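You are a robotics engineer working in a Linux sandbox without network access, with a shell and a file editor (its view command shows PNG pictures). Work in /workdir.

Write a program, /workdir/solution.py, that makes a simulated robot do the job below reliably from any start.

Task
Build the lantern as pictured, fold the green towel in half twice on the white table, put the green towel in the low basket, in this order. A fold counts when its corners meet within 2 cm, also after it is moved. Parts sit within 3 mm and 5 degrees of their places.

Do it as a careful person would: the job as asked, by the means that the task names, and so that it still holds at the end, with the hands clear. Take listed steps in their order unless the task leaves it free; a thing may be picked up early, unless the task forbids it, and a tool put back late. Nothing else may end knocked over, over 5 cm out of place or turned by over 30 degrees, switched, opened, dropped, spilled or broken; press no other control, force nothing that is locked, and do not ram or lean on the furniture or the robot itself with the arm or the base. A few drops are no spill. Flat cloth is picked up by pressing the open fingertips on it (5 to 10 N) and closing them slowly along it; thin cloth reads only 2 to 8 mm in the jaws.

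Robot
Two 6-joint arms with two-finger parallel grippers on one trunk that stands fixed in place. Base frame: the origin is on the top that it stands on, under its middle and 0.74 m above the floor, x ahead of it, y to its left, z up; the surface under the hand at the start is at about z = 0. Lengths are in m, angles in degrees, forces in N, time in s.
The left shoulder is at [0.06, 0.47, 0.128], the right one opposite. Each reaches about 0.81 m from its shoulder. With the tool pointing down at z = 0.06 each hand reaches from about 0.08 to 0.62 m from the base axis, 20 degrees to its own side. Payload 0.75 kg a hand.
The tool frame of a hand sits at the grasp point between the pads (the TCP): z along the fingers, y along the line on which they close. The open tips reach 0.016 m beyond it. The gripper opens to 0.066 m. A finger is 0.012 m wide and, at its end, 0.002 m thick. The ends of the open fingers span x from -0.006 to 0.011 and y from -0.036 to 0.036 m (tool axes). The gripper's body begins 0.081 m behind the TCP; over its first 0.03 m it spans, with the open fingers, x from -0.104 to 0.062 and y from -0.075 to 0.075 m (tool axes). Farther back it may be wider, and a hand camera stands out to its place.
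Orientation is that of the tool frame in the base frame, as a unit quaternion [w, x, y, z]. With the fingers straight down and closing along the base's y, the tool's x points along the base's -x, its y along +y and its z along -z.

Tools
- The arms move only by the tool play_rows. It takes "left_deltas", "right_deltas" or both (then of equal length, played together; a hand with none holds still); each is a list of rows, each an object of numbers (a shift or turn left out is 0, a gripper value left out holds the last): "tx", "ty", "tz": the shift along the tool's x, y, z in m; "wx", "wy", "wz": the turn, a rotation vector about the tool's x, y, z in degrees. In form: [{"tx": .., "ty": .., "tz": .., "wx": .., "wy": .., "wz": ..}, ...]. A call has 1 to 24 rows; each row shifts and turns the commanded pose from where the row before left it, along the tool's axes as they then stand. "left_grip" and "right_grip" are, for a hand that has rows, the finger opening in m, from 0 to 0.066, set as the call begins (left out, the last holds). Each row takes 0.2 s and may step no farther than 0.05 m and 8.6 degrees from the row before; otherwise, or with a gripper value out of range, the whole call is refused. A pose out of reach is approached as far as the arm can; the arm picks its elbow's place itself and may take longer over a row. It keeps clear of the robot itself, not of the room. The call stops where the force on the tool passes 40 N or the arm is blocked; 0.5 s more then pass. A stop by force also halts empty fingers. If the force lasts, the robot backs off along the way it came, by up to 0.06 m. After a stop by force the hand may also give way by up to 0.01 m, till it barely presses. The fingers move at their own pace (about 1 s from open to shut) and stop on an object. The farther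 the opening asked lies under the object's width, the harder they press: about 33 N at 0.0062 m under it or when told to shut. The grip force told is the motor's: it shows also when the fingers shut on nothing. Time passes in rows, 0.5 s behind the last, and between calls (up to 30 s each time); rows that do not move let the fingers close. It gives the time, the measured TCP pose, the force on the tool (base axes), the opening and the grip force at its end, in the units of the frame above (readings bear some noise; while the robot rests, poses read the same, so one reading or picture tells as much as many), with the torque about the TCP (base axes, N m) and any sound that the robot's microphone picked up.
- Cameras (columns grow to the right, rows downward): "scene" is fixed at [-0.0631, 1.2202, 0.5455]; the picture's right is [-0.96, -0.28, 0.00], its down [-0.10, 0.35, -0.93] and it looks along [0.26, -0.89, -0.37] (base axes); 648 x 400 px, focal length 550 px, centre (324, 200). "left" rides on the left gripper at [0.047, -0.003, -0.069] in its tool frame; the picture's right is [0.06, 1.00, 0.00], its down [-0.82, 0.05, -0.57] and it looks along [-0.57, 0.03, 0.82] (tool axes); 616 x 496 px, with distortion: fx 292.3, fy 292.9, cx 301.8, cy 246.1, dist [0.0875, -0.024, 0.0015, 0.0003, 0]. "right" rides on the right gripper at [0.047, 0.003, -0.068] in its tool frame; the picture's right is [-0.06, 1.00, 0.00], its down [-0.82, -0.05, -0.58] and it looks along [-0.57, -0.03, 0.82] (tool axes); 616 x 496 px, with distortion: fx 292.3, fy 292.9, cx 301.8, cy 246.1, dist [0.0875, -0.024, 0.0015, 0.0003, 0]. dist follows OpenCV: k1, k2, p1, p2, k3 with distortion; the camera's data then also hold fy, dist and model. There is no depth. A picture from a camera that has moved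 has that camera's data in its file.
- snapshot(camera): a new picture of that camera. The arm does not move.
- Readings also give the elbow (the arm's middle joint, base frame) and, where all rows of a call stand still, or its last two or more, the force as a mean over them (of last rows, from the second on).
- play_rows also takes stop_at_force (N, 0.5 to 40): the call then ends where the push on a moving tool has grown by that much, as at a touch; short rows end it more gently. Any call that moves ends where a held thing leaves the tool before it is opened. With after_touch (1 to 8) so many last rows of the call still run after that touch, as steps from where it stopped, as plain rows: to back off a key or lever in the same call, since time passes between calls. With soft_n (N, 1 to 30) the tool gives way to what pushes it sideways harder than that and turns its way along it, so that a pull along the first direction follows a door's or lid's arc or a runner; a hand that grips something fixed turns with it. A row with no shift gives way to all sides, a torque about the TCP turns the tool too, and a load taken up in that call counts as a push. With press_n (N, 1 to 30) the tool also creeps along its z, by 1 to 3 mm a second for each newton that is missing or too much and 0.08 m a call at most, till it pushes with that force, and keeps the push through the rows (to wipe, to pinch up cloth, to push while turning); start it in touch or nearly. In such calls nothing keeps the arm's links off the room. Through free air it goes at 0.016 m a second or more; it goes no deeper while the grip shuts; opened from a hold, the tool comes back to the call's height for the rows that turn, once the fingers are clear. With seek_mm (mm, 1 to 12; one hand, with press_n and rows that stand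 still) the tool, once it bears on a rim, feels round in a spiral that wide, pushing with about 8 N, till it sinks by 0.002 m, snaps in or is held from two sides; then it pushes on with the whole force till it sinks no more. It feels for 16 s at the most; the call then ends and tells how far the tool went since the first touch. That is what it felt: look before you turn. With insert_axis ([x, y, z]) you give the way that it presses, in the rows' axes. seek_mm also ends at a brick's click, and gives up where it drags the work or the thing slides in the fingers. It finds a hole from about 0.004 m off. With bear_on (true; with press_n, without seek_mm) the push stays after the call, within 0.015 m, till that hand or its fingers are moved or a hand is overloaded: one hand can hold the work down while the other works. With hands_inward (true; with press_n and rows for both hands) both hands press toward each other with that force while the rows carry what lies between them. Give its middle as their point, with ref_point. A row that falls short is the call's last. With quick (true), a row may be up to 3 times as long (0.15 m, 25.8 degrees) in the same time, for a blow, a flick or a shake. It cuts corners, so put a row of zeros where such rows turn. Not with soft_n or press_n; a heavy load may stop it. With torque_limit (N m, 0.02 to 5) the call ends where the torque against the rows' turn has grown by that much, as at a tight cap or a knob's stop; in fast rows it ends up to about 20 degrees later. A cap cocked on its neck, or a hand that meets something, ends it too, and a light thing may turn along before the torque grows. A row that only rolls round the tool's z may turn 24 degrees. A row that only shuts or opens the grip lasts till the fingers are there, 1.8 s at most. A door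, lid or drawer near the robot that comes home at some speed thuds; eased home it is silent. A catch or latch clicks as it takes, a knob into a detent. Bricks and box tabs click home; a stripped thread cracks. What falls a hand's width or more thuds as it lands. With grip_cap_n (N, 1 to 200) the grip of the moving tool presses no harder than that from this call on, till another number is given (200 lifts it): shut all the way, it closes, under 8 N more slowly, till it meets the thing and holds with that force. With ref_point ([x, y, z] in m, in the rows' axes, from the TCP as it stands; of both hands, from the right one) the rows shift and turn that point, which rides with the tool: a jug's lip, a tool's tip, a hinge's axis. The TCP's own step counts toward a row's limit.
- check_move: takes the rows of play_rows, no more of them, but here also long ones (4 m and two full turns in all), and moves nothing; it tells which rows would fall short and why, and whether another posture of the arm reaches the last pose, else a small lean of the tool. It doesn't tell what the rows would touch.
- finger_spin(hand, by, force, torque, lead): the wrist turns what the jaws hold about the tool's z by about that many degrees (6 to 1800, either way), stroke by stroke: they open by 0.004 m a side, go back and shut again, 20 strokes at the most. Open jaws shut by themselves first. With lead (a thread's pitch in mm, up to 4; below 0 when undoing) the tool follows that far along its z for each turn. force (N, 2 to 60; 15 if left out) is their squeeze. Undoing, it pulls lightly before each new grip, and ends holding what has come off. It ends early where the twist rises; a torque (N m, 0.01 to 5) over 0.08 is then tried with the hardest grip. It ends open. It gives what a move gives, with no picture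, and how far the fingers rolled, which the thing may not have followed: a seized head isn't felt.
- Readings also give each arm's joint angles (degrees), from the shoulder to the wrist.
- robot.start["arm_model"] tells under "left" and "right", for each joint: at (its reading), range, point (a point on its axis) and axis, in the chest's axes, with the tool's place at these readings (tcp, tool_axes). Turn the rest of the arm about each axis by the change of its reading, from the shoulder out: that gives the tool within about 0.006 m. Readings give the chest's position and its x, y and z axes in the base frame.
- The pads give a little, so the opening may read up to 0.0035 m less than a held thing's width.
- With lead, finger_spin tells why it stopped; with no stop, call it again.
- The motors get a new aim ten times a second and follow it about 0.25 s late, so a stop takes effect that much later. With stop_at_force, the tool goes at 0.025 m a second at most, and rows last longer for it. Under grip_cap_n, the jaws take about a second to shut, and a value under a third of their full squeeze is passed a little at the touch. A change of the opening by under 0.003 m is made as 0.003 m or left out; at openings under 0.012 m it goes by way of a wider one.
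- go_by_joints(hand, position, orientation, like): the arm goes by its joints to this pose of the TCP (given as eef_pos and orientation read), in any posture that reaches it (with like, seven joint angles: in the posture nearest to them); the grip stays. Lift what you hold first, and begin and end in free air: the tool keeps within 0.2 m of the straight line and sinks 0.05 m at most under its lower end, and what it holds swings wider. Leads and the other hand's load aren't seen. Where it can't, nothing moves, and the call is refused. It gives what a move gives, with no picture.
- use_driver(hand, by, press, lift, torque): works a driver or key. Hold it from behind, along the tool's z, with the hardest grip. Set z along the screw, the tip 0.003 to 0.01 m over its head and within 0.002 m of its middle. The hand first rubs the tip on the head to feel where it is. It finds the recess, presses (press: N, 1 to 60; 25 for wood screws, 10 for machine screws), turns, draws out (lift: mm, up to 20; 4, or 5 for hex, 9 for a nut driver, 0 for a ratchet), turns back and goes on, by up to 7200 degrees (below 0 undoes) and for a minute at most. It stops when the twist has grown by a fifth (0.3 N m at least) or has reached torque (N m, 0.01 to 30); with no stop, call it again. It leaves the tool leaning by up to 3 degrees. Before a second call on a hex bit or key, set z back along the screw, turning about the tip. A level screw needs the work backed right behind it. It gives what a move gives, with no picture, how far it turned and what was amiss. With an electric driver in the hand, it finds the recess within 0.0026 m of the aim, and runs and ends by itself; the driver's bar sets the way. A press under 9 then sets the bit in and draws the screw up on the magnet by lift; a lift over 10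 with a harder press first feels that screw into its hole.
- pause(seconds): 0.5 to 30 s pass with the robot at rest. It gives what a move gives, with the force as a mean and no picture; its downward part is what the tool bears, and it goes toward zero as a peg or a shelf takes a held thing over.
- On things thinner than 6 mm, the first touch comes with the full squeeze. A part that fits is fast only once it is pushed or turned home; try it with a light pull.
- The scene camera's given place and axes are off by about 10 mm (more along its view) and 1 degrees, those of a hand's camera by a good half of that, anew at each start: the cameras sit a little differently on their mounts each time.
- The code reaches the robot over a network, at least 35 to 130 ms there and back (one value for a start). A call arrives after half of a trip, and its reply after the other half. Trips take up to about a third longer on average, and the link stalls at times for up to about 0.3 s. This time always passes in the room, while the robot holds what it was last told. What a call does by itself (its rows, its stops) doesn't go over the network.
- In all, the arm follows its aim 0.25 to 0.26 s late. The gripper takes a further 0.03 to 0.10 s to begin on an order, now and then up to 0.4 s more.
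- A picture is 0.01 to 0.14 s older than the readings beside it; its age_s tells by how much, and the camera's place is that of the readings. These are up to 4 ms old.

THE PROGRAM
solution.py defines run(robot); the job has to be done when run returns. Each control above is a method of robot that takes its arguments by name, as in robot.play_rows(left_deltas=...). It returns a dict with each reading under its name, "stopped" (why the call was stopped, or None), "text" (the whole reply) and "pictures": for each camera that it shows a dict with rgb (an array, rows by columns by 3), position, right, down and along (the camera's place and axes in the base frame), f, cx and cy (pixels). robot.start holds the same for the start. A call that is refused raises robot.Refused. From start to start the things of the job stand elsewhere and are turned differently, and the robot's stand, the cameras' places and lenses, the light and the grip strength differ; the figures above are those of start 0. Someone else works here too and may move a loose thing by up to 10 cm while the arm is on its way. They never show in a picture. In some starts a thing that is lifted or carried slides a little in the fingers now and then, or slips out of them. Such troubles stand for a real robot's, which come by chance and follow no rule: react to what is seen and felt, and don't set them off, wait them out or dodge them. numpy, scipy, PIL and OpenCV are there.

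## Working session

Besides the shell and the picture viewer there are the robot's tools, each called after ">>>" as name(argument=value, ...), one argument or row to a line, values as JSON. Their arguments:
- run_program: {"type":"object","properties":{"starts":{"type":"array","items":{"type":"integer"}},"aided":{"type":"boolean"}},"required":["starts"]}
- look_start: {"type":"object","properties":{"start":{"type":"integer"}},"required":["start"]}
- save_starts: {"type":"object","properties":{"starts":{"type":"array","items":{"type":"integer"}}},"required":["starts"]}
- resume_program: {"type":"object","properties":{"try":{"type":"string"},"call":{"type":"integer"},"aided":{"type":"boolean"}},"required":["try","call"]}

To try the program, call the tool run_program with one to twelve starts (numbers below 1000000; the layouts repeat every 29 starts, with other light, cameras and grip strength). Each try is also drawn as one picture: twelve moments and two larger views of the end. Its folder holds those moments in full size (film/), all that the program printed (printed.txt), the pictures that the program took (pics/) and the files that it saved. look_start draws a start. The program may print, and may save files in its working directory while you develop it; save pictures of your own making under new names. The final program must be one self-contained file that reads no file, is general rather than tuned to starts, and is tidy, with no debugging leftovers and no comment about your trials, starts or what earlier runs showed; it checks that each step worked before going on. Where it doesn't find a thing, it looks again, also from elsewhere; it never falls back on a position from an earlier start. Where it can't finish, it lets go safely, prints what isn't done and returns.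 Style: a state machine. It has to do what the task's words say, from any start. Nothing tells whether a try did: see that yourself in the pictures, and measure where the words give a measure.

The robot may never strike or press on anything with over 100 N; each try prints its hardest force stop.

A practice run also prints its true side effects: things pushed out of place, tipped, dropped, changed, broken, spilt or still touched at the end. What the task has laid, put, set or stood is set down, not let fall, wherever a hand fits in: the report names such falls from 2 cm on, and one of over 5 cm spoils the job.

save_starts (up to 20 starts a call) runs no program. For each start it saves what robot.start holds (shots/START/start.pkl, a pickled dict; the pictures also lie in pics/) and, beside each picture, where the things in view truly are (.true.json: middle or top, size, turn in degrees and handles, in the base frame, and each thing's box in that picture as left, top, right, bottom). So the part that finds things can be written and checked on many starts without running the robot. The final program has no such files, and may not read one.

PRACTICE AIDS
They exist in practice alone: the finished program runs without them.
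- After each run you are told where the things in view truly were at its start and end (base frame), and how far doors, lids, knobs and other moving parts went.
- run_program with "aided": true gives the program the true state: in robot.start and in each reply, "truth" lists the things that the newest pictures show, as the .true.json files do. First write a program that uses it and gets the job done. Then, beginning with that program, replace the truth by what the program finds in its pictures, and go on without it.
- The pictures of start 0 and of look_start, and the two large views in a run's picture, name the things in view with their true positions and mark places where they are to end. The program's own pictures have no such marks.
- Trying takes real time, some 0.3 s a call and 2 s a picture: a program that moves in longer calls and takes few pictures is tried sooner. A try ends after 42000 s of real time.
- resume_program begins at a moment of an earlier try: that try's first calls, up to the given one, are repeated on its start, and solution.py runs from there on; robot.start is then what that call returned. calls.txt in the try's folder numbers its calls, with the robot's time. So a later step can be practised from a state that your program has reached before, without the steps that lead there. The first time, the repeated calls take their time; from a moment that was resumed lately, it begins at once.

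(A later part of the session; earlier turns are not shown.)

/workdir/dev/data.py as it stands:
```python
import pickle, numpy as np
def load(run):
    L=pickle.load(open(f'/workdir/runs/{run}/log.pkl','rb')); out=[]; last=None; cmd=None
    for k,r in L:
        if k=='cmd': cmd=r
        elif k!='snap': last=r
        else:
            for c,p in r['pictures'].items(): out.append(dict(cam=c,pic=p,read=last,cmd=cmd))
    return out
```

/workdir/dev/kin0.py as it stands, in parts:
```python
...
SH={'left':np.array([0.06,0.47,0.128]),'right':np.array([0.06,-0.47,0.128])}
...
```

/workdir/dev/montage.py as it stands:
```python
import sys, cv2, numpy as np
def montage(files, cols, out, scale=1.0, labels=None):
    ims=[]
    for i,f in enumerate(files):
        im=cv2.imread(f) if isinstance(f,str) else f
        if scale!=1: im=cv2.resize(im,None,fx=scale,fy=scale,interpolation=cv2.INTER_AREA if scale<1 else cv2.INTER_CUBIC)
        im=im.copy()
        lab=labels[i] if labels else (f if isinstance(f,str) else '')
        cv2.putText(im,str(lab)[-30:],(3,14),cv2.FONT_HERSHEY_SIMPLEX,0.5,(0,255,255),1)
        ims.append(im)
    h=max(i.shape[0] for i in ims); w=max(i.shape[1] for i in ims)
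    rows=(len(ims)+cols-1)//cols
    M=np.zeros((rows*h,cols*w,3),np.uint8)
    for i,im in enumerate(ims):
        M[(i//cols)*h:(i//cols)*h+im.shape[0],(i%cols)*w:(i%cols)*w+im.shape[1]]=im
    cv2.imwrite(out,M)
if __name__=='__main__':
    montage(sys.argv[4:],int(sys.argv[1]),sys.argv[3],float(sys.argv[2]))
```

View /workdir/out/m.png

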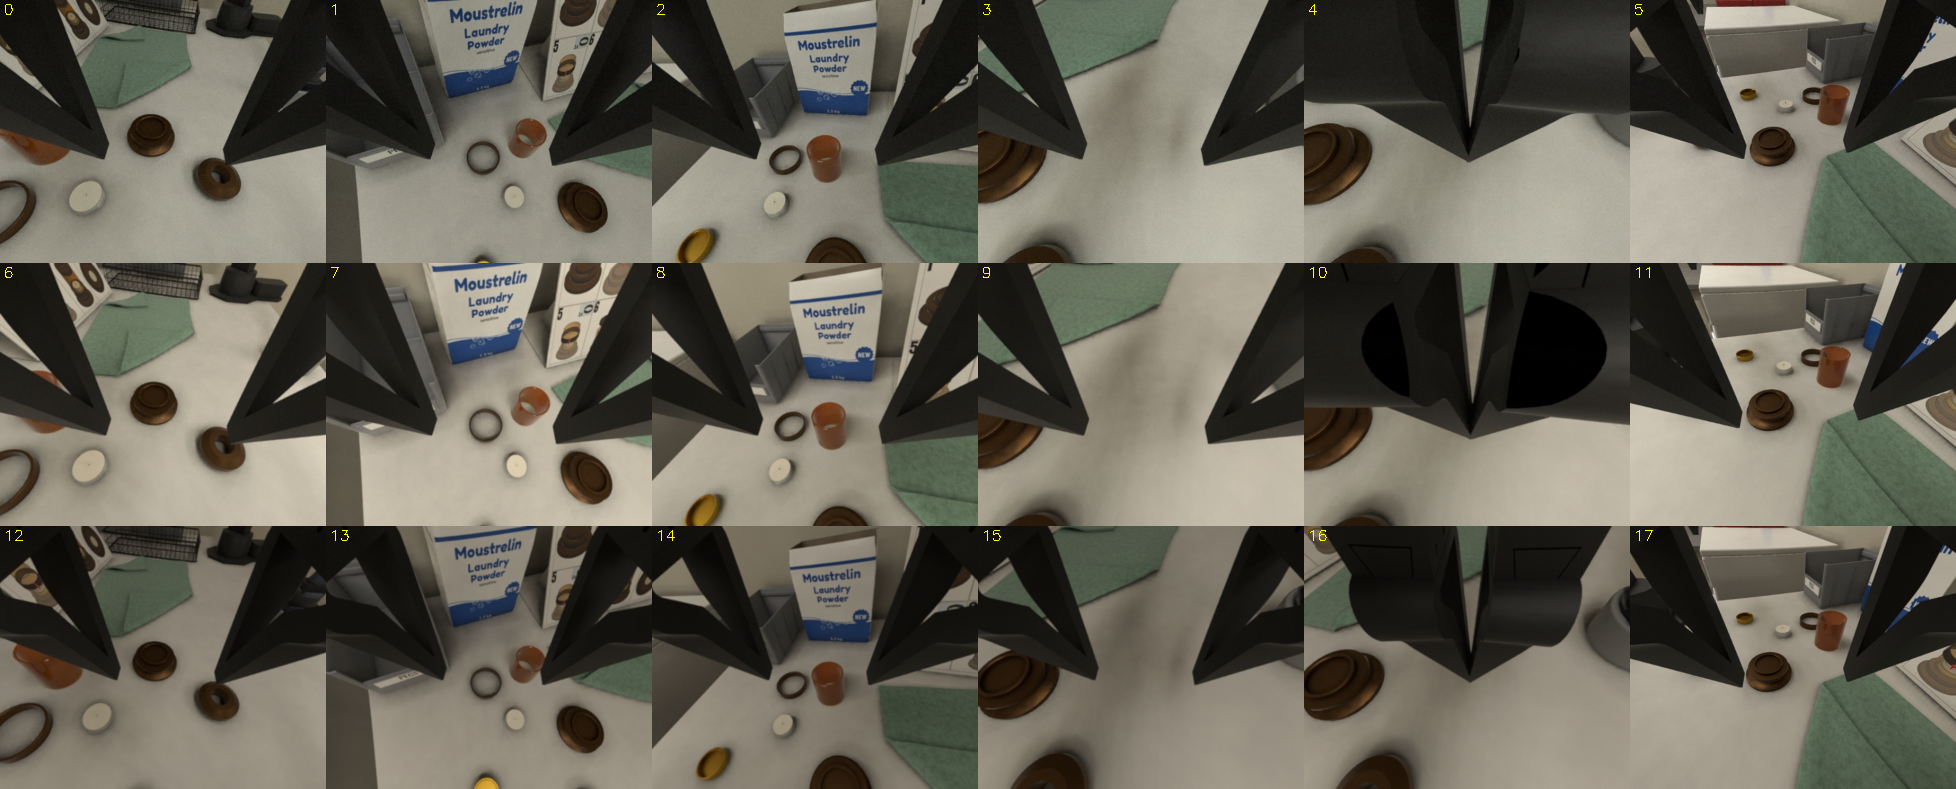

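```bash
cd /workdir; python3 - <<'EOF'
import sys; sys.path.insert(0,'dev')
import cv2, numpy as np
from montage import montage
from data import load
ims=[]; lab=[]
g=lambda im:(255*(im/255.)**0.55).astype(np.uint8)
for run in ['006_start13','006_start71']:
    D=load(run); print([D[i]['read']['left_gripper_width'] for i in range(57,64)])
    for i in [57,59,60,61,62,63]: ims.append(g(cv2.rotate(D[i]['pic']['rgb'][...,::-1].copy(),cv2.ROTATE_180))[:380]); lab.append(D[i]['read']['left_gripper_width'])
montage(ims,3,'out/m.png',1,labels=lab)
EOF
```

```text
[0.066, 0.0551, 0.0451, 0.035, 0.0201, 0.01, 0.0]
[0.066, 0.055, 0.045, 0.035, 0.02, 0.01, 0.0]
```

View /workdir/out/m.png

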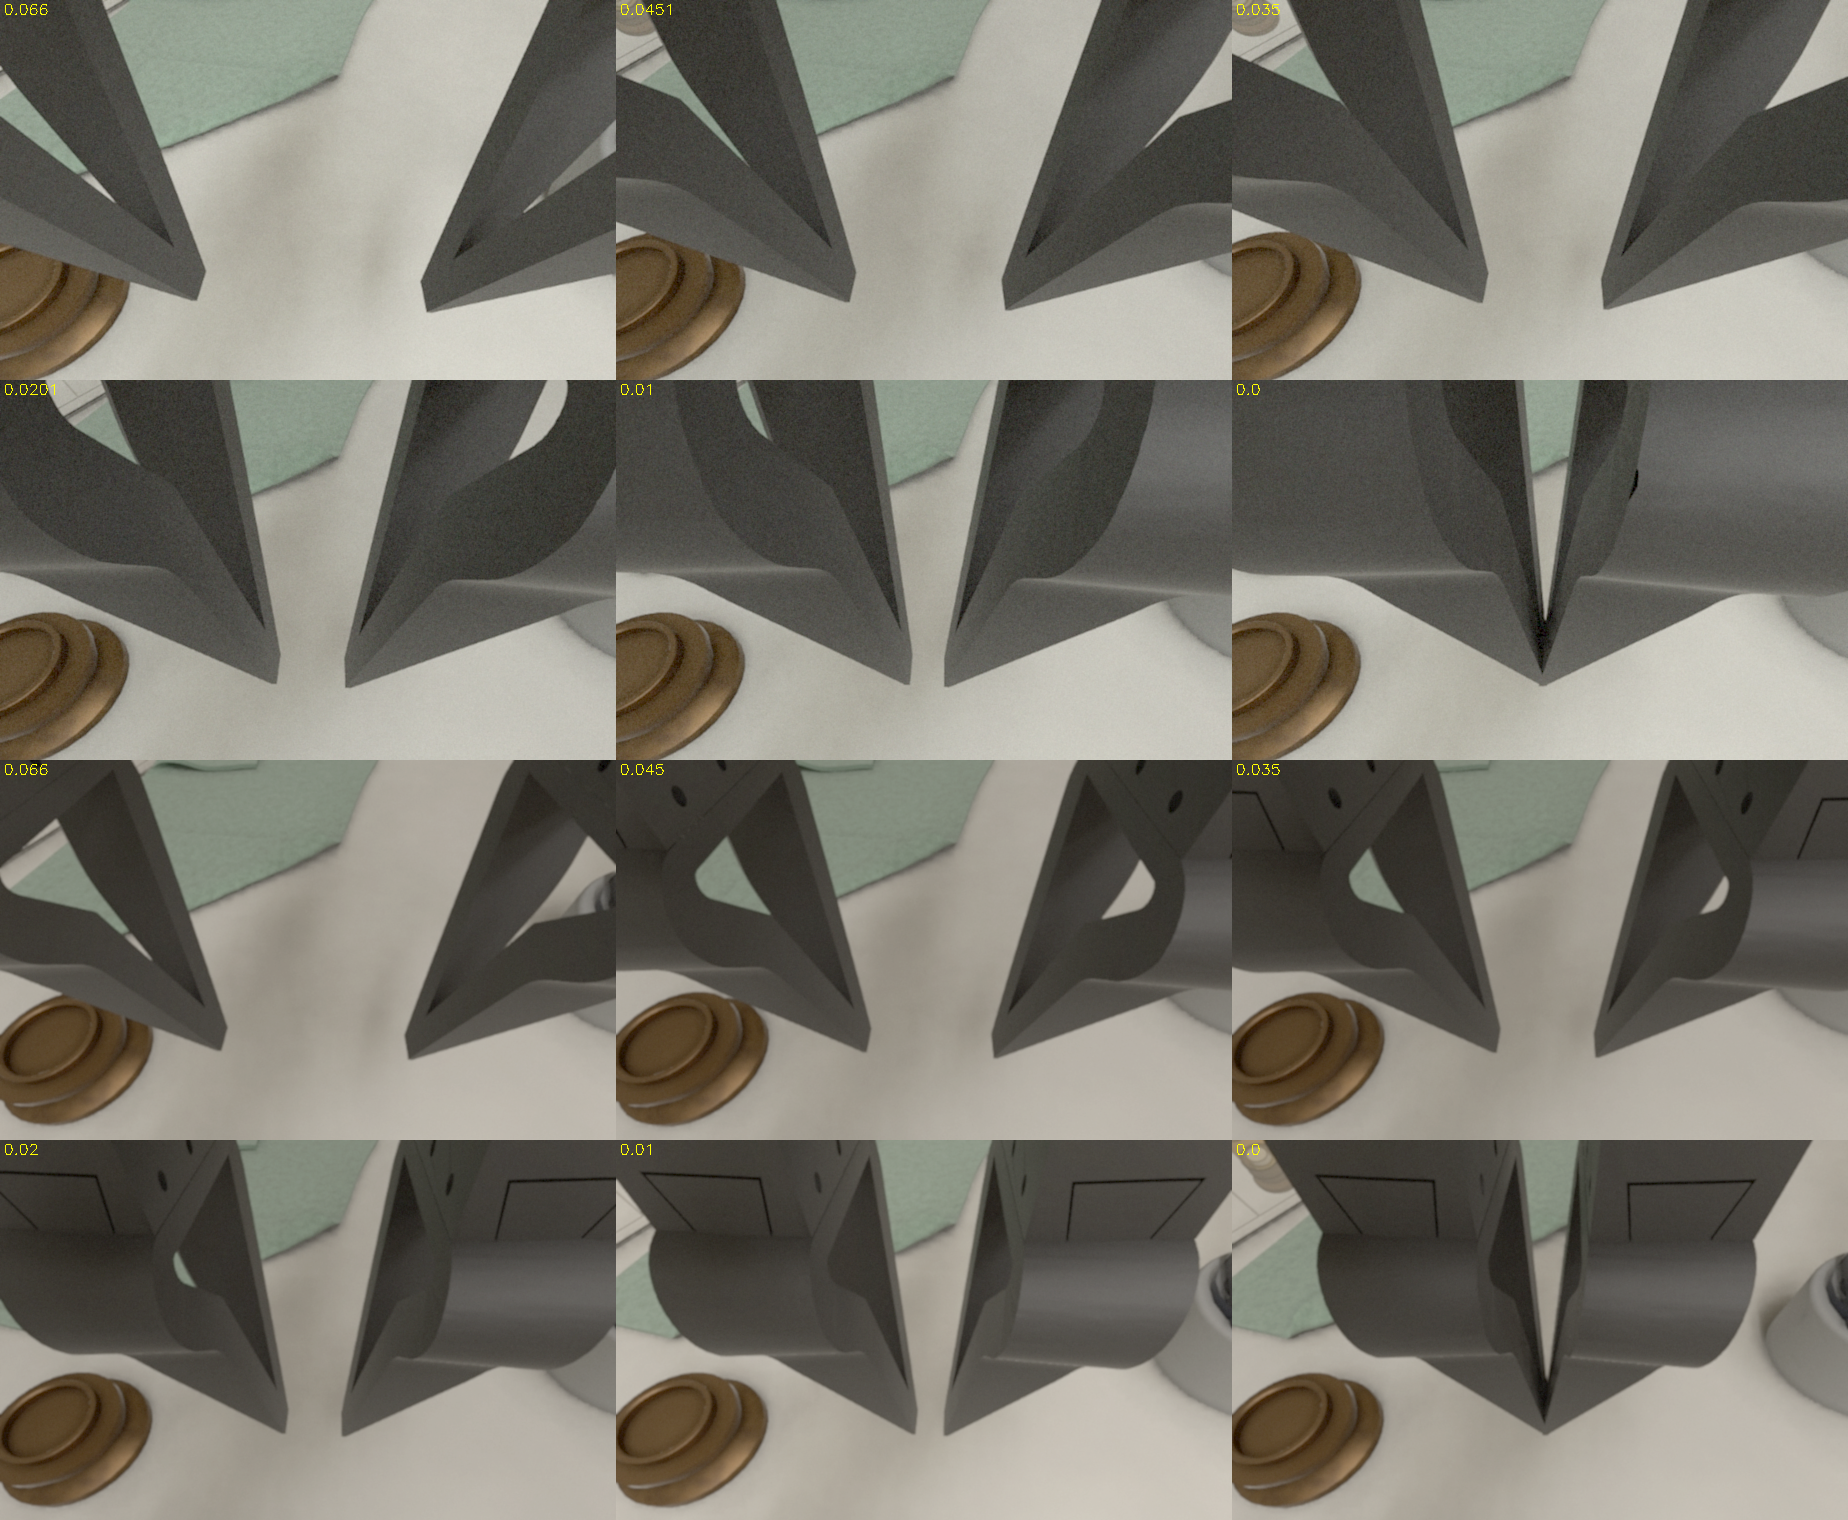

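```bash
cd /workdir; python3 - <<'EOF'
import sys; sys.path.insert(0,'dev')
import cv2, numpy as np
from montage import montage
from data import load
ims=[]
for run in ['006_start13','006_start42','006_start71']:
    D=load(run); im=cv2.rotate(D[44]['pic']['rgb'][...,::-1].copy(),cv2.ROTATE_180)
    ims.append(cv2.resize(im[250:410,200:360],None,fx=4,fy=4,interpolation=cv2.INTER_NEAREST))
    print(run,im[420:450,290:330].reshape(-1,3).mean(0),im[420:450,290:330].reshape(-1,3).std(0))
    im=cv2.rotate(D[57]['pic']['rgb'][...,::-1].copy(),cv2.ROTATE_180); print(im[240,186:206].T if run[-2:]!='71' else im[240,208:228].T)
montage(ims,3,'out/m.png',1,labels=[1,2,3])
EOF
```

```text
006_start13 [126.295      139.60666667 142.54833333] [8.68905298 9.24726746 9.30220389]
[[ 29  29  32  33  31  29  30  30  56 107 123 123 124 123 126 123 123 124
  121 127]
 [ 35  34  34  35  35  36  37  37  66 120 138 137 140 139 141 137 138 140
  138 142]
 [ 36  36  35  38  37  38  40  38  69 123 142 143 144 143 143 141 144 145
  141 144]]
006_start42 [137.65416667 153.85416667 162.08666667] [2.90164884 3.12403041 3.23612251]
[[ 25  29  48  82 112 123 124 122 122 121 120 118 117 117 116 117 117 117
  115 117]
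 [ 31  35  57  94 128 141 141 140 141 139 138 135 136 136 135 134 134 134
  132 134]
 [ 32  38  60  99 133 147 148 147 147 146 145 143 143 143 142 142 142 142
  141 143]]
006_start71 [ 97.08833333 110.26583333 118.22583333] [25.06053732 25.51375771 24.27628814]
[[ 23  22  22  21  20  21  22  21  20  29  52  75  86  88  88  87  87  87
   87  88]
 [ 27  25  25  24  24  25  26  25  25  35  60  86  98 101 101 100 101 100
  100 101]
 [ 29  28  28  27  26  27  27  27  27  38  64  91 105 108 108 108 107 107
  107 108]]
```

View /workdir/out/m.png

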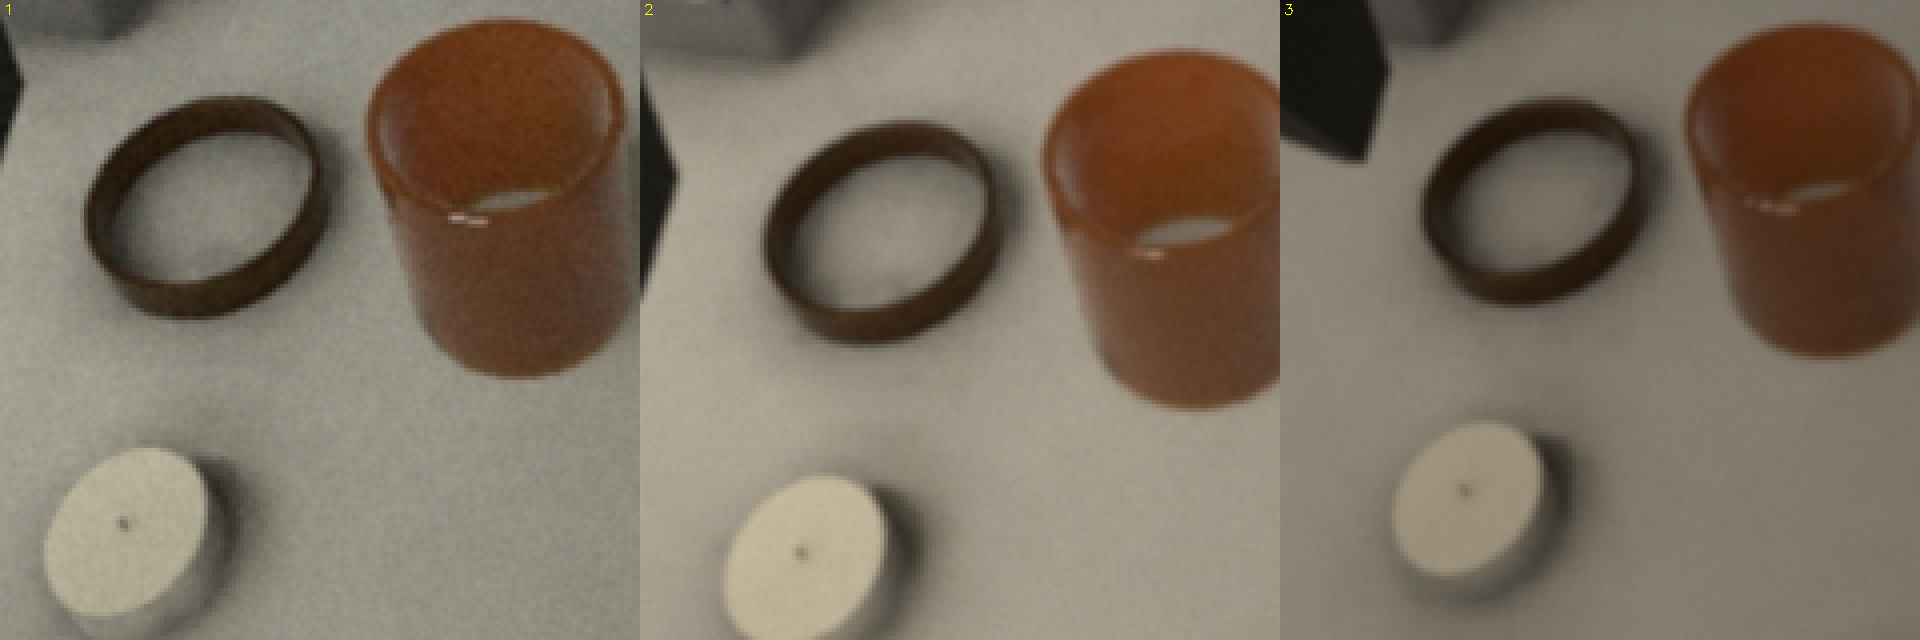

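```bash
cd /workdir; cat > dev/vis0.py <<'EOF'
import numpy as np, cv2
from scipy.spatial.transform import Rotation as Rot
from scipy.optimize import least_squares
def unit(v): return v/np.linalg.norm(v,axis=-1,keepdims=True)
class View:
    def __init__(s,pic):
        s.raw=pic['rgb']; s.rgb=cv2.GaussianBlur(pic['rgb'].astype(np.float32),(0,0),0.7)
        s.h,s.w=s.rgb.shape[:2]
        s.f=np.array([pic['f'],pic.get('fy',pic['f'])]); s.c=np.array([pic['cx'],pic['cy']]); s.k=np.array(pic.get('dist',np.zeros(5)),float)
        s.pos=np.array(pic['position'],float); s.R=Rot.from_matrix(np.c_[pic['right'],pic['down'],pic['along']]).as_matrix()
    def pix(s,X):
        z=np.maximum(X[...,2],1e-4); x,y=X[...,0]/z,X[...,1]/z; r2=np.minimum(x*x+y*y,2.5); k=s.k
        g=1+r2*(k[0]+r2*(k[1]+r2*k[4]))
        return np.stack([x*g+2*k[2]*x*y+k[3]*(r2+2*x*x),y*g+k[2]*(r2+2*y*y)+2*k[3]*x*y],-1)*s.f+s.c
    def rays(s,uv):
        K=np.array([[s.f[0],0,s.c[0]],[0,s.f[1],s.c[1]],[0,0,1]])
        xy=cv2.undistortPointsIter(np.asarray(uv,float).reshape(-1,1,2),K,s.k,None,None,(3,20,1e-6)).reshape(-1,2)
        return np.c_[xy,np.ones(len(xy))]
    def inside(s,uv,m=3): return (uv[...,0]>m)&(uv[...,1]>m)&(uv[...,0]<s.w-1-m)&(uv[...,1]<s.h-1-m)
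def sample(img,uv):
    uv=uv.astype(np.float32)
    if uv.ndim==2: return sample(img,uv[:,None])[:,0]
    return cv2.remap(img,uv[...,0],uv[...,1],cv2.INTER_LINEAR,borderMode=cv2.BORDER_REPLICATE)
class Shape:
    def __init__(s,outer,inner,rims):
        s.outer=np.array(outer,float)/1e3; s.inner=np.array(inner,float)/1e3; s.rims=np.array(rims,float)/1e3
        H=s.outer[-1,1]; zs=np.r_[np.arange(0,H,0.0008),s.outer[:,1]-1e-6,s.outer[:,1]+1e-6,s.inner[:,1]+1e-6]
        s.z=np.unique(np.clip(zs,0,H)); s.ro=np.interp(s.z,s.outer[:,1]+np.arange(len(s.outer))*1e-9,s.outer[:,0]); s.ri=np.interp(s.z,s.inner[:,1]+np.arange(len(s.inner))*1e-9,s.inner[:,0])
    def hit(s,eye,P):
        D=P-eye; t=(s.z[None]-eye[2])/D[:,2:3]
        r=np.hypot(eye[0]+D[:,0:1]*t,eye[1]+D[:,1:2]*t)
        return ((r<=s.ro)&(r>=s.ri)&(t>0))
    def outline(s,eye,n=72):
        th=np.arange(n)*2*np.pi/n; u=np.c_[np.cos(th),np.sin(th),0*th]
        P=[];N=[];I=[];TH=[]
        for i,(r,z,side) in enumerate(s.rims):
            p=u*r+[0,0,z]; o=p+u*np.sign(side)*0.0003
            keep=~s.hit(eye,o).any(1)
            P.append(p[keep]);N.append(o[keep]);I.append(np.full(keep.sum(),i));TH.append(u[keep])
        return np.vstack(P),np.vstack(N),np.concatenate(I),np.vstack(TH)
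SH0={
 'foot':Shape([(44,0),(44,3),(30,12),(30,16),(36,21),(36,24),(27.5,24),(27.5,30)],[(0,0),(0,24),(23,24),(23,30)],[(44,0,1),(44,3,1),(36,24,1),(27.5,30,1)]),
 'cup':Shape([(22.5,0),(22.5,14)],[(0,0),(0,2),(19.7,2),(19.7,14)],[(22.5,0,1),(22.5,14,1)]),
 'tealight':Shape([(19,0),(19,14)],[(0,0),(0,14)],[(19,14,1)]),
 'glass':Shape([(31,0),(31,70)],[(0,0),(0,70)],[(31,0,1),(31,70,1)]),
 'band':Shape([(35,0),(35,16)],[(32,0),(32,16)],[(35,0,1),(35,16,1),(32,0,-1),(32,16,-1)]),
 'crown':Shape([(27,0),(27,5),(32,5),(32,15),(20,25)],[(0,0),(0,25)],[(32,5,1),(32,15,1),(20,25,1)]),
}
def finger_mask(v):
    g=v.rgb.max(2); sat=(v.rgb[...,0]-v.rgb[...,2])/(g+5)
    ref=np.percentile(g,70)
    m=((g<0.42*ref)&(sat<0.33)).astype(np.uint8)
    m=cv2.morphologyEx(m,cv2.MORPH_OPEN,np.ones((9,9),np.uint8))
    return cv2.dilate(m,np.ones((11,11),np.uint8))
def measure(v,name,shape,pos,Rc,c,reach,shift=None):
    """part upright at world c, camera (pos,Rc)"""
    eye=pos-c
    P,N,I,U=shape.outline(eye)
    if name=='tealight':
        th=np.arange(72)*2*np.pi/72; U=np.c_[np.cos(th),np.sin(th),0*th]; P=U*shape.rims[0,0]+[0,0,shape.rims[0,1]]; N=P+U*0.0003; I=np.zeros(72,int)
    uv=v.pix((P-eye)@Rc); T=np.c_[-U[:,1],U[:,0],0*U[:,0]]
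    t=unit(v.pix((P+T*1e-4-eye)@Rc)-uv); n=np.c_[t[:,1],-t[:,0]]
    n*=np.sign(((v.pix((N-eye)@Rc)-uv)*n).sum(1))[:,None]
    ok=v.inside(uv,4)&(((P-eye)@Rc)[:,2]>0.02)
    uv,n,I,U=uv[ok],n[ok],I[ok],U[ok]
    if len(uv)<10: return None
    if not hasattr(v,'fm'): v.fm=finger_mask(v)
    img=v.rgb[...,2] if name!='tealight' else -v.rgb[...,0]
    img=np.ascontiguousarray(img)
    if shift:
        lg=np.log(np.abs(cv2.GaussianBlur(img,(0,0),1.5))+15)*(1 if name!='tealight' else -1)
        gx=cv2.Sobel(lg,cv2.CV_32F,1,0)/8; gy=cv2.Sobel(lg,cv2.CV_32F,0,1)/8; m=np.hypot(gx,gy)+0.02; gx/=m; gy/=m
        gx[v.fm>0]=0; gy[v.fm>0]=0
        d=np.stack(np.meshgrid(np.arange(-shift,shift+1,1.5),np.arange(-shift,shift+1,1.5)),-1).reshape(-1,2)
        best=None
        for sc in (0.92,0.96,1,1.04,1.08):
            u2=(uv-uv.mean(0))*sc+uv.mean(0)
            q=u2[None]+d[:,None]; S=((sample(gx,q)*n[:,0]+sample(gy,q)*n[:,1])*v.inside(q)).mean(1)
            if best is None or S.max()>best[0]: best=(S.max(),u2+d[S.argmax()])
        if best[0]<0.35: return None
        uv=best[1]
    s=np.arange(-reach-1,reach+1.01,0.5); prof=sample(img,uv[:,None]+n[:,None]*s[None,:,None])
    g=prof[:,2:]-prof[:,:-2]; s=s[1:-1]
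    k=g[:,1:-1].argmax(1)+1; i=np.arange(len(k)); a,b,cc=g[i,k-1],g[i,k],g[i,k+1]
    off=s[k]+0.5*0.5*(a-cc)/np.minimum(a-2*b+cc,-1e-6)
    e=uv+n*off[:,None]
    ok=(b>3)&(b>=a)&(b>=cc)&v.inside(e,3)&(sample(v.fm,e)==0)
    if ok.sum()<12: return None
    return dict(e=e[ok],n=n[ok],I=I[ok],U=U[ok],g=b[ok])
def resid(v,m,rims,pos,Rc,c):
    P=m['U']*rims[m['I'],0:1]+np.c_[np.zeros((len(m['I']),2)),rims[m['I'],1]]+c
    return ((v.pix((P-pos)@Rc)-m['e'])*m['n']).sum(1)
EOF
cat > dev/cal1.py <<'EOF'
import sys; sys.path.insert(0,'dev')
from vis0 import *
from data import load
import pickle
np.set_printoptions(precision=2,suppress=True,linewidth=200)
POS={'foot':(0.314,0.181),'cup':(0.3,0.396),'tealight':(0.38,0.299),'glass':(0.47,0.228),'band':(0.474,0.323),'crown':(0.202,0.253)}
POS={k:np.array([*v,0]) for k,v in POS.items()}
def solve(v,ms,x0,SH,POS):
    def f(x): return np.concatenate([resid(v,m,SH[n].rims,v.pos+x[:3]/1e3,Rot.from_rotvec(np.radians(x[3:])).as_matrix()@v.R,POS[n]) for n,m in ms.items()]+[x[:3]/30,x[3:]/10])
    r=least_squares(f,x0,loss='cauchy',f_scale=0.7); return r.x,r.fun
def fitview(d,SH=SH0,POS=POS,x=None):
    v=View(d['pic']); first=x is None
    if first: x=np.zeros(6)
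    for reach,shift in ([(3,40)] if first else [])+[(3,None),(2,None),(2,None)]:
        ms={n:measure(v,n,SH[n],v.pos+x[:3]/1e3,Rot.from_rotvec(np.radians(x[3:])).as_matrix()@v.R,POS[n],reach,shift) for n in POS}
        ms={n:m for n,m in ms.items() if m}
        if not ms: return None
        if shift:
            best=None
            import itertools
            for sub in itertools.combinations(ms,min(2,len(ms))):
                xx,_=solve(v,{n:ms[n] for n in sub},x,SH,POS)
                r=np.concatenate([resid(v,m,SH[n].rims,v.pos+xx[:3]/1e3,Rot.from_rotvec(np.radians(xx[3:])).as_matrix()@v.R,POS[n]) for n,m in ms.items()])
                sc=(np.abs(r)<2).sum()
                if best is None or sc>best[0]: best=(sc,xx)
            x=best[1]
        x,r=solve(v,ms,x,SH,POS)
    return v,ms,x,r
if __name__=='__main__':
  for run in sys.argv[1:]:
    D=load(run); out=[]
    for i,d in enumerate(D):
        if d['read'][d['cam']+'_gripper_width']<0.06: continue
        o=fitview(d)
        if o is None: continue
        v,ms,x,r=o
        if i%6==0: print(i,d['cam'],x,len(r),'%.2f'%np.median(np.abs(r)),list(ms))
        out.append((i,ms,x))
    pickle.dump(out,open(f'out/{run}_ms.pkl','wb'))
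EOF
time python3 dev/cal1.py 006_start13 006_start42 006_start71
```

```text
0 left [-1.41 -3.76 -5.03  1.19 -3.09 -0.7 ] 365 0.46 ['foot', 'tealight', 'glass', 'band', 'crown']
6 left [-1.14 -6.76 -4.78  2.25 -2.75 -1.01] 300 0.40 ['foot', 'tealight', 'glass', 'band']
12 left [-0.73 -3.36 -4.44  3.45 -0.21  0.9 ] 478 0.42 ['foot', 'cup', 'tealight', 'glass', 'band', 'crown']
18 left [-1.21 -4.76 -4.57  3.77 -0.41 -0.61] 452 0.50 ['foot', 'cup', 'tealight', 'glass', 'band', 'crown']
24 left [-1.83 -2.32 -8.52  2.07 -2.73  0.41] 449 0.33 ['foot', 'cup', 'tealight', 'glass', 'band', 'crown']
30 left [ 4.74 -5.32 -6.58 -0.58 -3.18 -0.13] 464 0.39 ['foot', 'cup', 'tealight', 'glass', 'band', 'crown']
36 left [ 2.03 -1.87 -8.17 -0.25 -3.38 -1.41] 349 0.43 ['foot', 'cup', 'tealight', 'glass', 'band', 'crown']
42 left [ -2.99  -1.61 -10.42   1.96  -2.63   0.45] 347 0.34 ['foot', 'cup', 'tealight', 'glass', 'band']
48 left [ 2.35 -1.96 -8.17  1.39 -2.78 -0.75] 406 0.47 ['foot', 'cup', 'tealight', 'glass', 'band', 'crown']
54 left [ 2.26 -1.86 -8.24  1.38 -2.77 -0.78] 402 0.46 ['foot', 'cup', 'tealight', 'glass', 'band', 'crown']
66 right [ -0.45 -14.22  -3.13  -1.85  -1.27   0.72] 427 0.40 ['foot', 'cup', 'tealight', 'band', 'crown']
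72 right [ -1.28 -14.13  -1.33  -2.05  -0.49   0.82] 421 0.34 ['foot', 'cup', 'tealight', 'glass', 'band', 'crown']
78 right [  5.02 -12.78   2.1   -2.25   0.21   0.8 ] 346 0.30 ['foot', 'cup', 'tealight', 'glass', 'crown']
84 right [  5.45 -12.85   1.93  -2.38   0.55   1.08] 330 0.44 ['foot', 'cup', 'tealight', 'glass', 'band']
0 left [ -4.2  -12.19  -1.69   0.68  -3.73   0.66] 329 0.48 ['foot', 'tealight', 'glass', 'band', 'crown']
6 left [ -0.76 -14.42  -3.38   1.91  -3.86  -0.04] 296 0.39 ['foot', 'tealight', 'glass', 'band']
12 left [ 1.27 -8.18  0.01  3.16 -0.62  2.27] 452 0.46 ['foot', 'cup', 'tealight', 'glass', 'band', 'crown']
18 left [ 1.49 -9.19 -0.92  3.75 -0.95  0.9 ] 445 0.54 ['foot', 'cup', 'tealight', 'glass', 'band', 'crown']
24 left [ 4.74 -8.14 -5.    2.84 -3.2   1.54] 424 0.37 ['foot', 'cup', 'tealight', 'glass', 'band', 'crown']
30 left [ 9.42 -6.13 -0.94 -0.66 -3.58  1.11] 422 0.45 ['foot', 'cup', 'tealight', 'glass', 'band']
36 left [ 7.58 -3.52 -3.22  0.11 -3.74 -0.13] 364 0.55 ['foot', 'cup', 'tealight', 'glass', 'band']
42 left [ 9.05 -8.94 -8.36  4.6  -1.49  1.44] 293 0.35 ['foot', 'cup', 'tealight', 'glass', 'band']
48 left [ 7.13 -6.3  -5.09  1.65 -3.46  0.44] 403 0.53 ['foot', 'cup', 'tealight', 'glass', 'band', 'crown']
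54 left [ 7.29 -6.63 -4.76  1.69 -3.45  0.46] 388 0.53 ['foot', 'cup', 'tealight', 'glass', 'band', 'crown']
66 right [ 4.59 -1.9  -7.64 -2.5  -1.22  0.22] 456 0.41 ['foot', 'cup', 'tealight', 'glass', 'band', 'crown']
72 right [ 3.95 -2.16 -5.7  -2.62 -0.41  0.41] 430 0.37 ['foot', 'cup', 'tealight', 'glass', 'band', 'crown']
78 right [ 3.7  -2.56 -6.23 -2.55 -0.05  0.46] 381 0.31 ['foot', 'cup', 'tealight', 'band', 'crown']
84 right [ 2.11 -1.97 -4.87 -2.67  0.09  0.36] 321 0.46 ['foot', 'cup', 'tealight', 'glass', 'band']
0 left [-8.12  8.51  7.81  0.73 -4.43 -0.3 ] 414 0.44 ['foot', 'cup', 'tealight', 'glass', 'band', 'crown']
6 left [-4.08 -2.8  13.94  2.7  -3.69 -1.03] 285 0.40 ['foot', 'tealight', 'glass', 'band']
12 left [-7.53  9.15  8.89  3.86 -0.98  1.47] 502 0.50 ['foot', 'cup', 'tealight', 'glass', 'band', 'crown']
18 left [-8.76  5.6  10.18  4.72 -1.19 -0.09] 405 0.57 ['foot', 'cup', 'tealight', 'glass', 'band', 'crown']
24 left [-13.16  -2.35   9.38   3.53  -3.42   0.73] 475 0.40 ['foot', 'cup', 'tealight', 'glass', 'band', 'crown']
30 left [-10.93  -3.01   5.97   0.21  -3.37   0.46] 469 0.43 ['foot', 'cup', 'tealight', 'glass', 'band', 'crown']
36 left [-12.9   -5.26   5.08   1.03  -3.38  -0.9 ] 350 0.48 ['foot', 'cup', 'tealight', 'glass', 'band', 'crown']
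42 left [ -4.86 -11.53   7.85   4.47  -1.32   0.31] 345 0.35 ['foot', 'cup', 'tealight', 'glass', 'band']
48 left [-9.16  2.8   6.71  2.09 -3.4  -0.49] 406 0.49 ['foot', 'cup', 'tealight', 'glass', 'band', 'crown']
54 left [-9.02  3.08  6.72  2.1  -3.38 -0.55] 410 0.49 ['foot', 'cup', 'tealight', 'glass', 'band', 'crown']
66 right [  0.7  -11.86  -0.54  -3.27  -1.45   0.35] 445 0.40 ['foot', 'cup', 'tealight', 'glass', 'band', 'crown']
72 right [ -0.15 -11.47   1.79  -3.42  -0.77   0.4 ] 412 0.37 ['foot', 'cup', 'tealight', 'glass', 'band', 'crown']
78 right [  4.55 -10.41   3.25  -3.27  -0.59   0.47] 335 0.31 ['foot', 'cup', 'tealight', 'glass', 'crown']
84 right [  3.62 -10.95   3.1   -3.05  -0.46   0.45] 327 0.42 ['foot', 'cup', 'tealight', 'glass', 'band']
real	1m50.944s
user	1m54.546s
sys	0m3.964s
```

```bash
cd /workdir; cat > dev/cal2.py <<'EOF'
import sys; sys.path.insert(0,'dev')
from vis0 import *
from cal1 import POS
from data import load
import pickle
np.set_printoptions(precision=2,suppress=True,linewidth=200)
runs=['006_start13','006_start42','006_start71']
V=[]
for ri,run in enumerate(runs):
    D=load(run)
    for i,ms,x in pickle.load(open(f'out/{run}_ms.pkl','rb')):
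        if len(ms)<3: continue
        v=View(D[i]['pic']); v.rgb=v.raw=None; V.append([ri,i,v,ms,x.copy(),D[i]['read'],D[i]['cam'],D[i]['cmd']])
names=list(POS)
g0=np.concatenate([SH0[n].rims[:,:2].ravel()*1e3 for n in names]+[POS[n][:2]*1e3 for n in names]+[np.zeros(4+3)])
nr=sum(SH0[n].rims[:,:2].size for n in names)
sig=np.r_[np.tile([1.0,2.0],nr//2),np.full(12,0.05),[0.5,0.5,0.5,0.5],[.3]*3]
def unpack(g):
    R={};k=0
    for n in names: m=SH0[n].rims[:,:2].size; R[n]=g[k:k+m].reshape(-1,2)/1e3; k+=m
    P={n:np.r_[g[k+2*j:k+2*j+2]/1e3,0] for j,n in enumerate(names)}
    return R,P,g[k+12:k+16],g[k+16:]
sig[1]=0.05
def res(e,x,g):
    R,P,intr,bias=unpack(g); v=e[2]; f0,c0,k0=v.f.copy(),v.c.copy(),v.k.copy()
    v.f=f0+intr[0]; v.c=c0+intr[1:3]; v.k[0]+=intr[3]/100
    Rc=Rot.from_rotvec(np.radians(x[3:])).as_matrix()@v.R
    r=np.concatenate([resid(v,m,R[n],v.pos+x[:3]/1e3,Rc,P[n])+(bias[e[0]] if n!='tealight' else 0) for n,m in e[3].items()])
    v.f,v.c,v.k=f0,c0,k0
    return r
g=g0.copy()
for it in range(5):
    H=np.diag(1/sig**2)*30; b=-(g-g0)/sig**2*30; st=[]; allr=[]
    for e in V:
        r=res(e,e[4],g); w=1/(1+(r/0.4)**2)/0.3**2; allr.append(r)
        Jx=np.stack([(res(e,e[4]+d*1e-3,g)-r)/1e-3 for d in np.eye(6)],1)
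        if it in(0,2): e_J=np.stack([(res(e,e[4],g+d*1e-3)-r)/1e-3 for d in np.eye(len(g))],1).astype(np.float32); e[8:]=[e_J]
        Jg=e[8].astype(float)
        A=Jx.T@(Jx*w[:,None]); B=Jx.T@(Jg*w[:,None]); a=-Jx.T@(w*r); Ai=np.linalg.inv(A)
        H+=Jg.T@(Jg*w[:,None])-B.T@Ai@B; b+=-Jg.T@(w*r)-B.T@Ai@a; st.append((Ai,B,a))
    dg=np.linalg.solve(H,b); g+=dg
    for e,(Ai,B,a) in zip(V,st): e[4]+=Ai@(a-B@dg)
    print(it,np.median(np.abs(np.concatenate(allr))))
R,P,intr,bias=unpack(g)
for n in names: print(n,(R[n]*1e3).round(2).tolist(),P[n]*1e3)
print(intr,bias)
for n in names:
    rr=[];II=[]
    for e in V:
        r=res(e,e[4],g);k=0
        for nn,m in e[3].items():
            if nn==n: rr.append(r[k:k+len(m['I'])]);II.append(m['I'])
            k+=len(m['I'])
    rr=np.concatenate(rr);II=np.concatenate(II)
    print(n,[(int(i),int((II==i).sum()),round(float(np.median(np.abs(rr[II==i]))),2)) for i in np.unique(II)])
pickle.dump([(e[0],e[1],e[6],e[2].pos,e[2].R,e[4],s[0],{k:v for k,v in e[5].items() if k not in('pictures','text')},e[7]) for e,s in zip(V,st)],open('out/poses.pkl','wb'))
EOF
time python3 dev/cal2.py
```

```text
0 0.4178448214513624
1 0.1883551030870399
2 0.1563280977637927
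3 0.14715603124808627
4 0.14453111654663484
foot [[43.9, -0.0], [43.98, 5.47], [36.9, 23.78], [28.47, 29.42]] [314.12 181.05   0.  ]
cup [[22.42, -0.21], [22.58, 12.55]] [299.95 396.07   0.  ]
tealight [[18.36, 16.56]] [380.02 299.08   0.  ]
glass [[30.81, -0.1], [31.03, 69.24]] [469.95 227.82   0.  ]
band [[34.82, -0.53], [34.95, 14.86], [31.58, -0.07], [31.44, 14.3]] [473.95 323.01   0.  ]
crown [[31.72, 5.81], [32.0, 16.62], [21.46, 25.19]] [202.01 252.96   0.  ]
[-0.45 -0.52  0.02 -0.12] [-0.23 -0.32 -0.35]
foot [(0, 7453, 0.13), (1, 4577, 0.13), (2, 6444, 0.1), (3, 511, 0.29)]
cup [(0, 5582, 0.15), (1, 7224, 0.18)]
tealight [(0, 16568, 0.16)]
glass [(0, 7466, 0.17), (1, 7080, 0.12)]
band [(0, 6233, 0.14), (1, 7048, 0.12), (2, 5388, 0.17), (3, 4731, 0.18)]
crown [(0, 3195, 0.28), (1, 6070, 0.12), (2, 1025, 0.08)]
real	0m11.304s
user	0m20.566s
sys	0m0.450s
```

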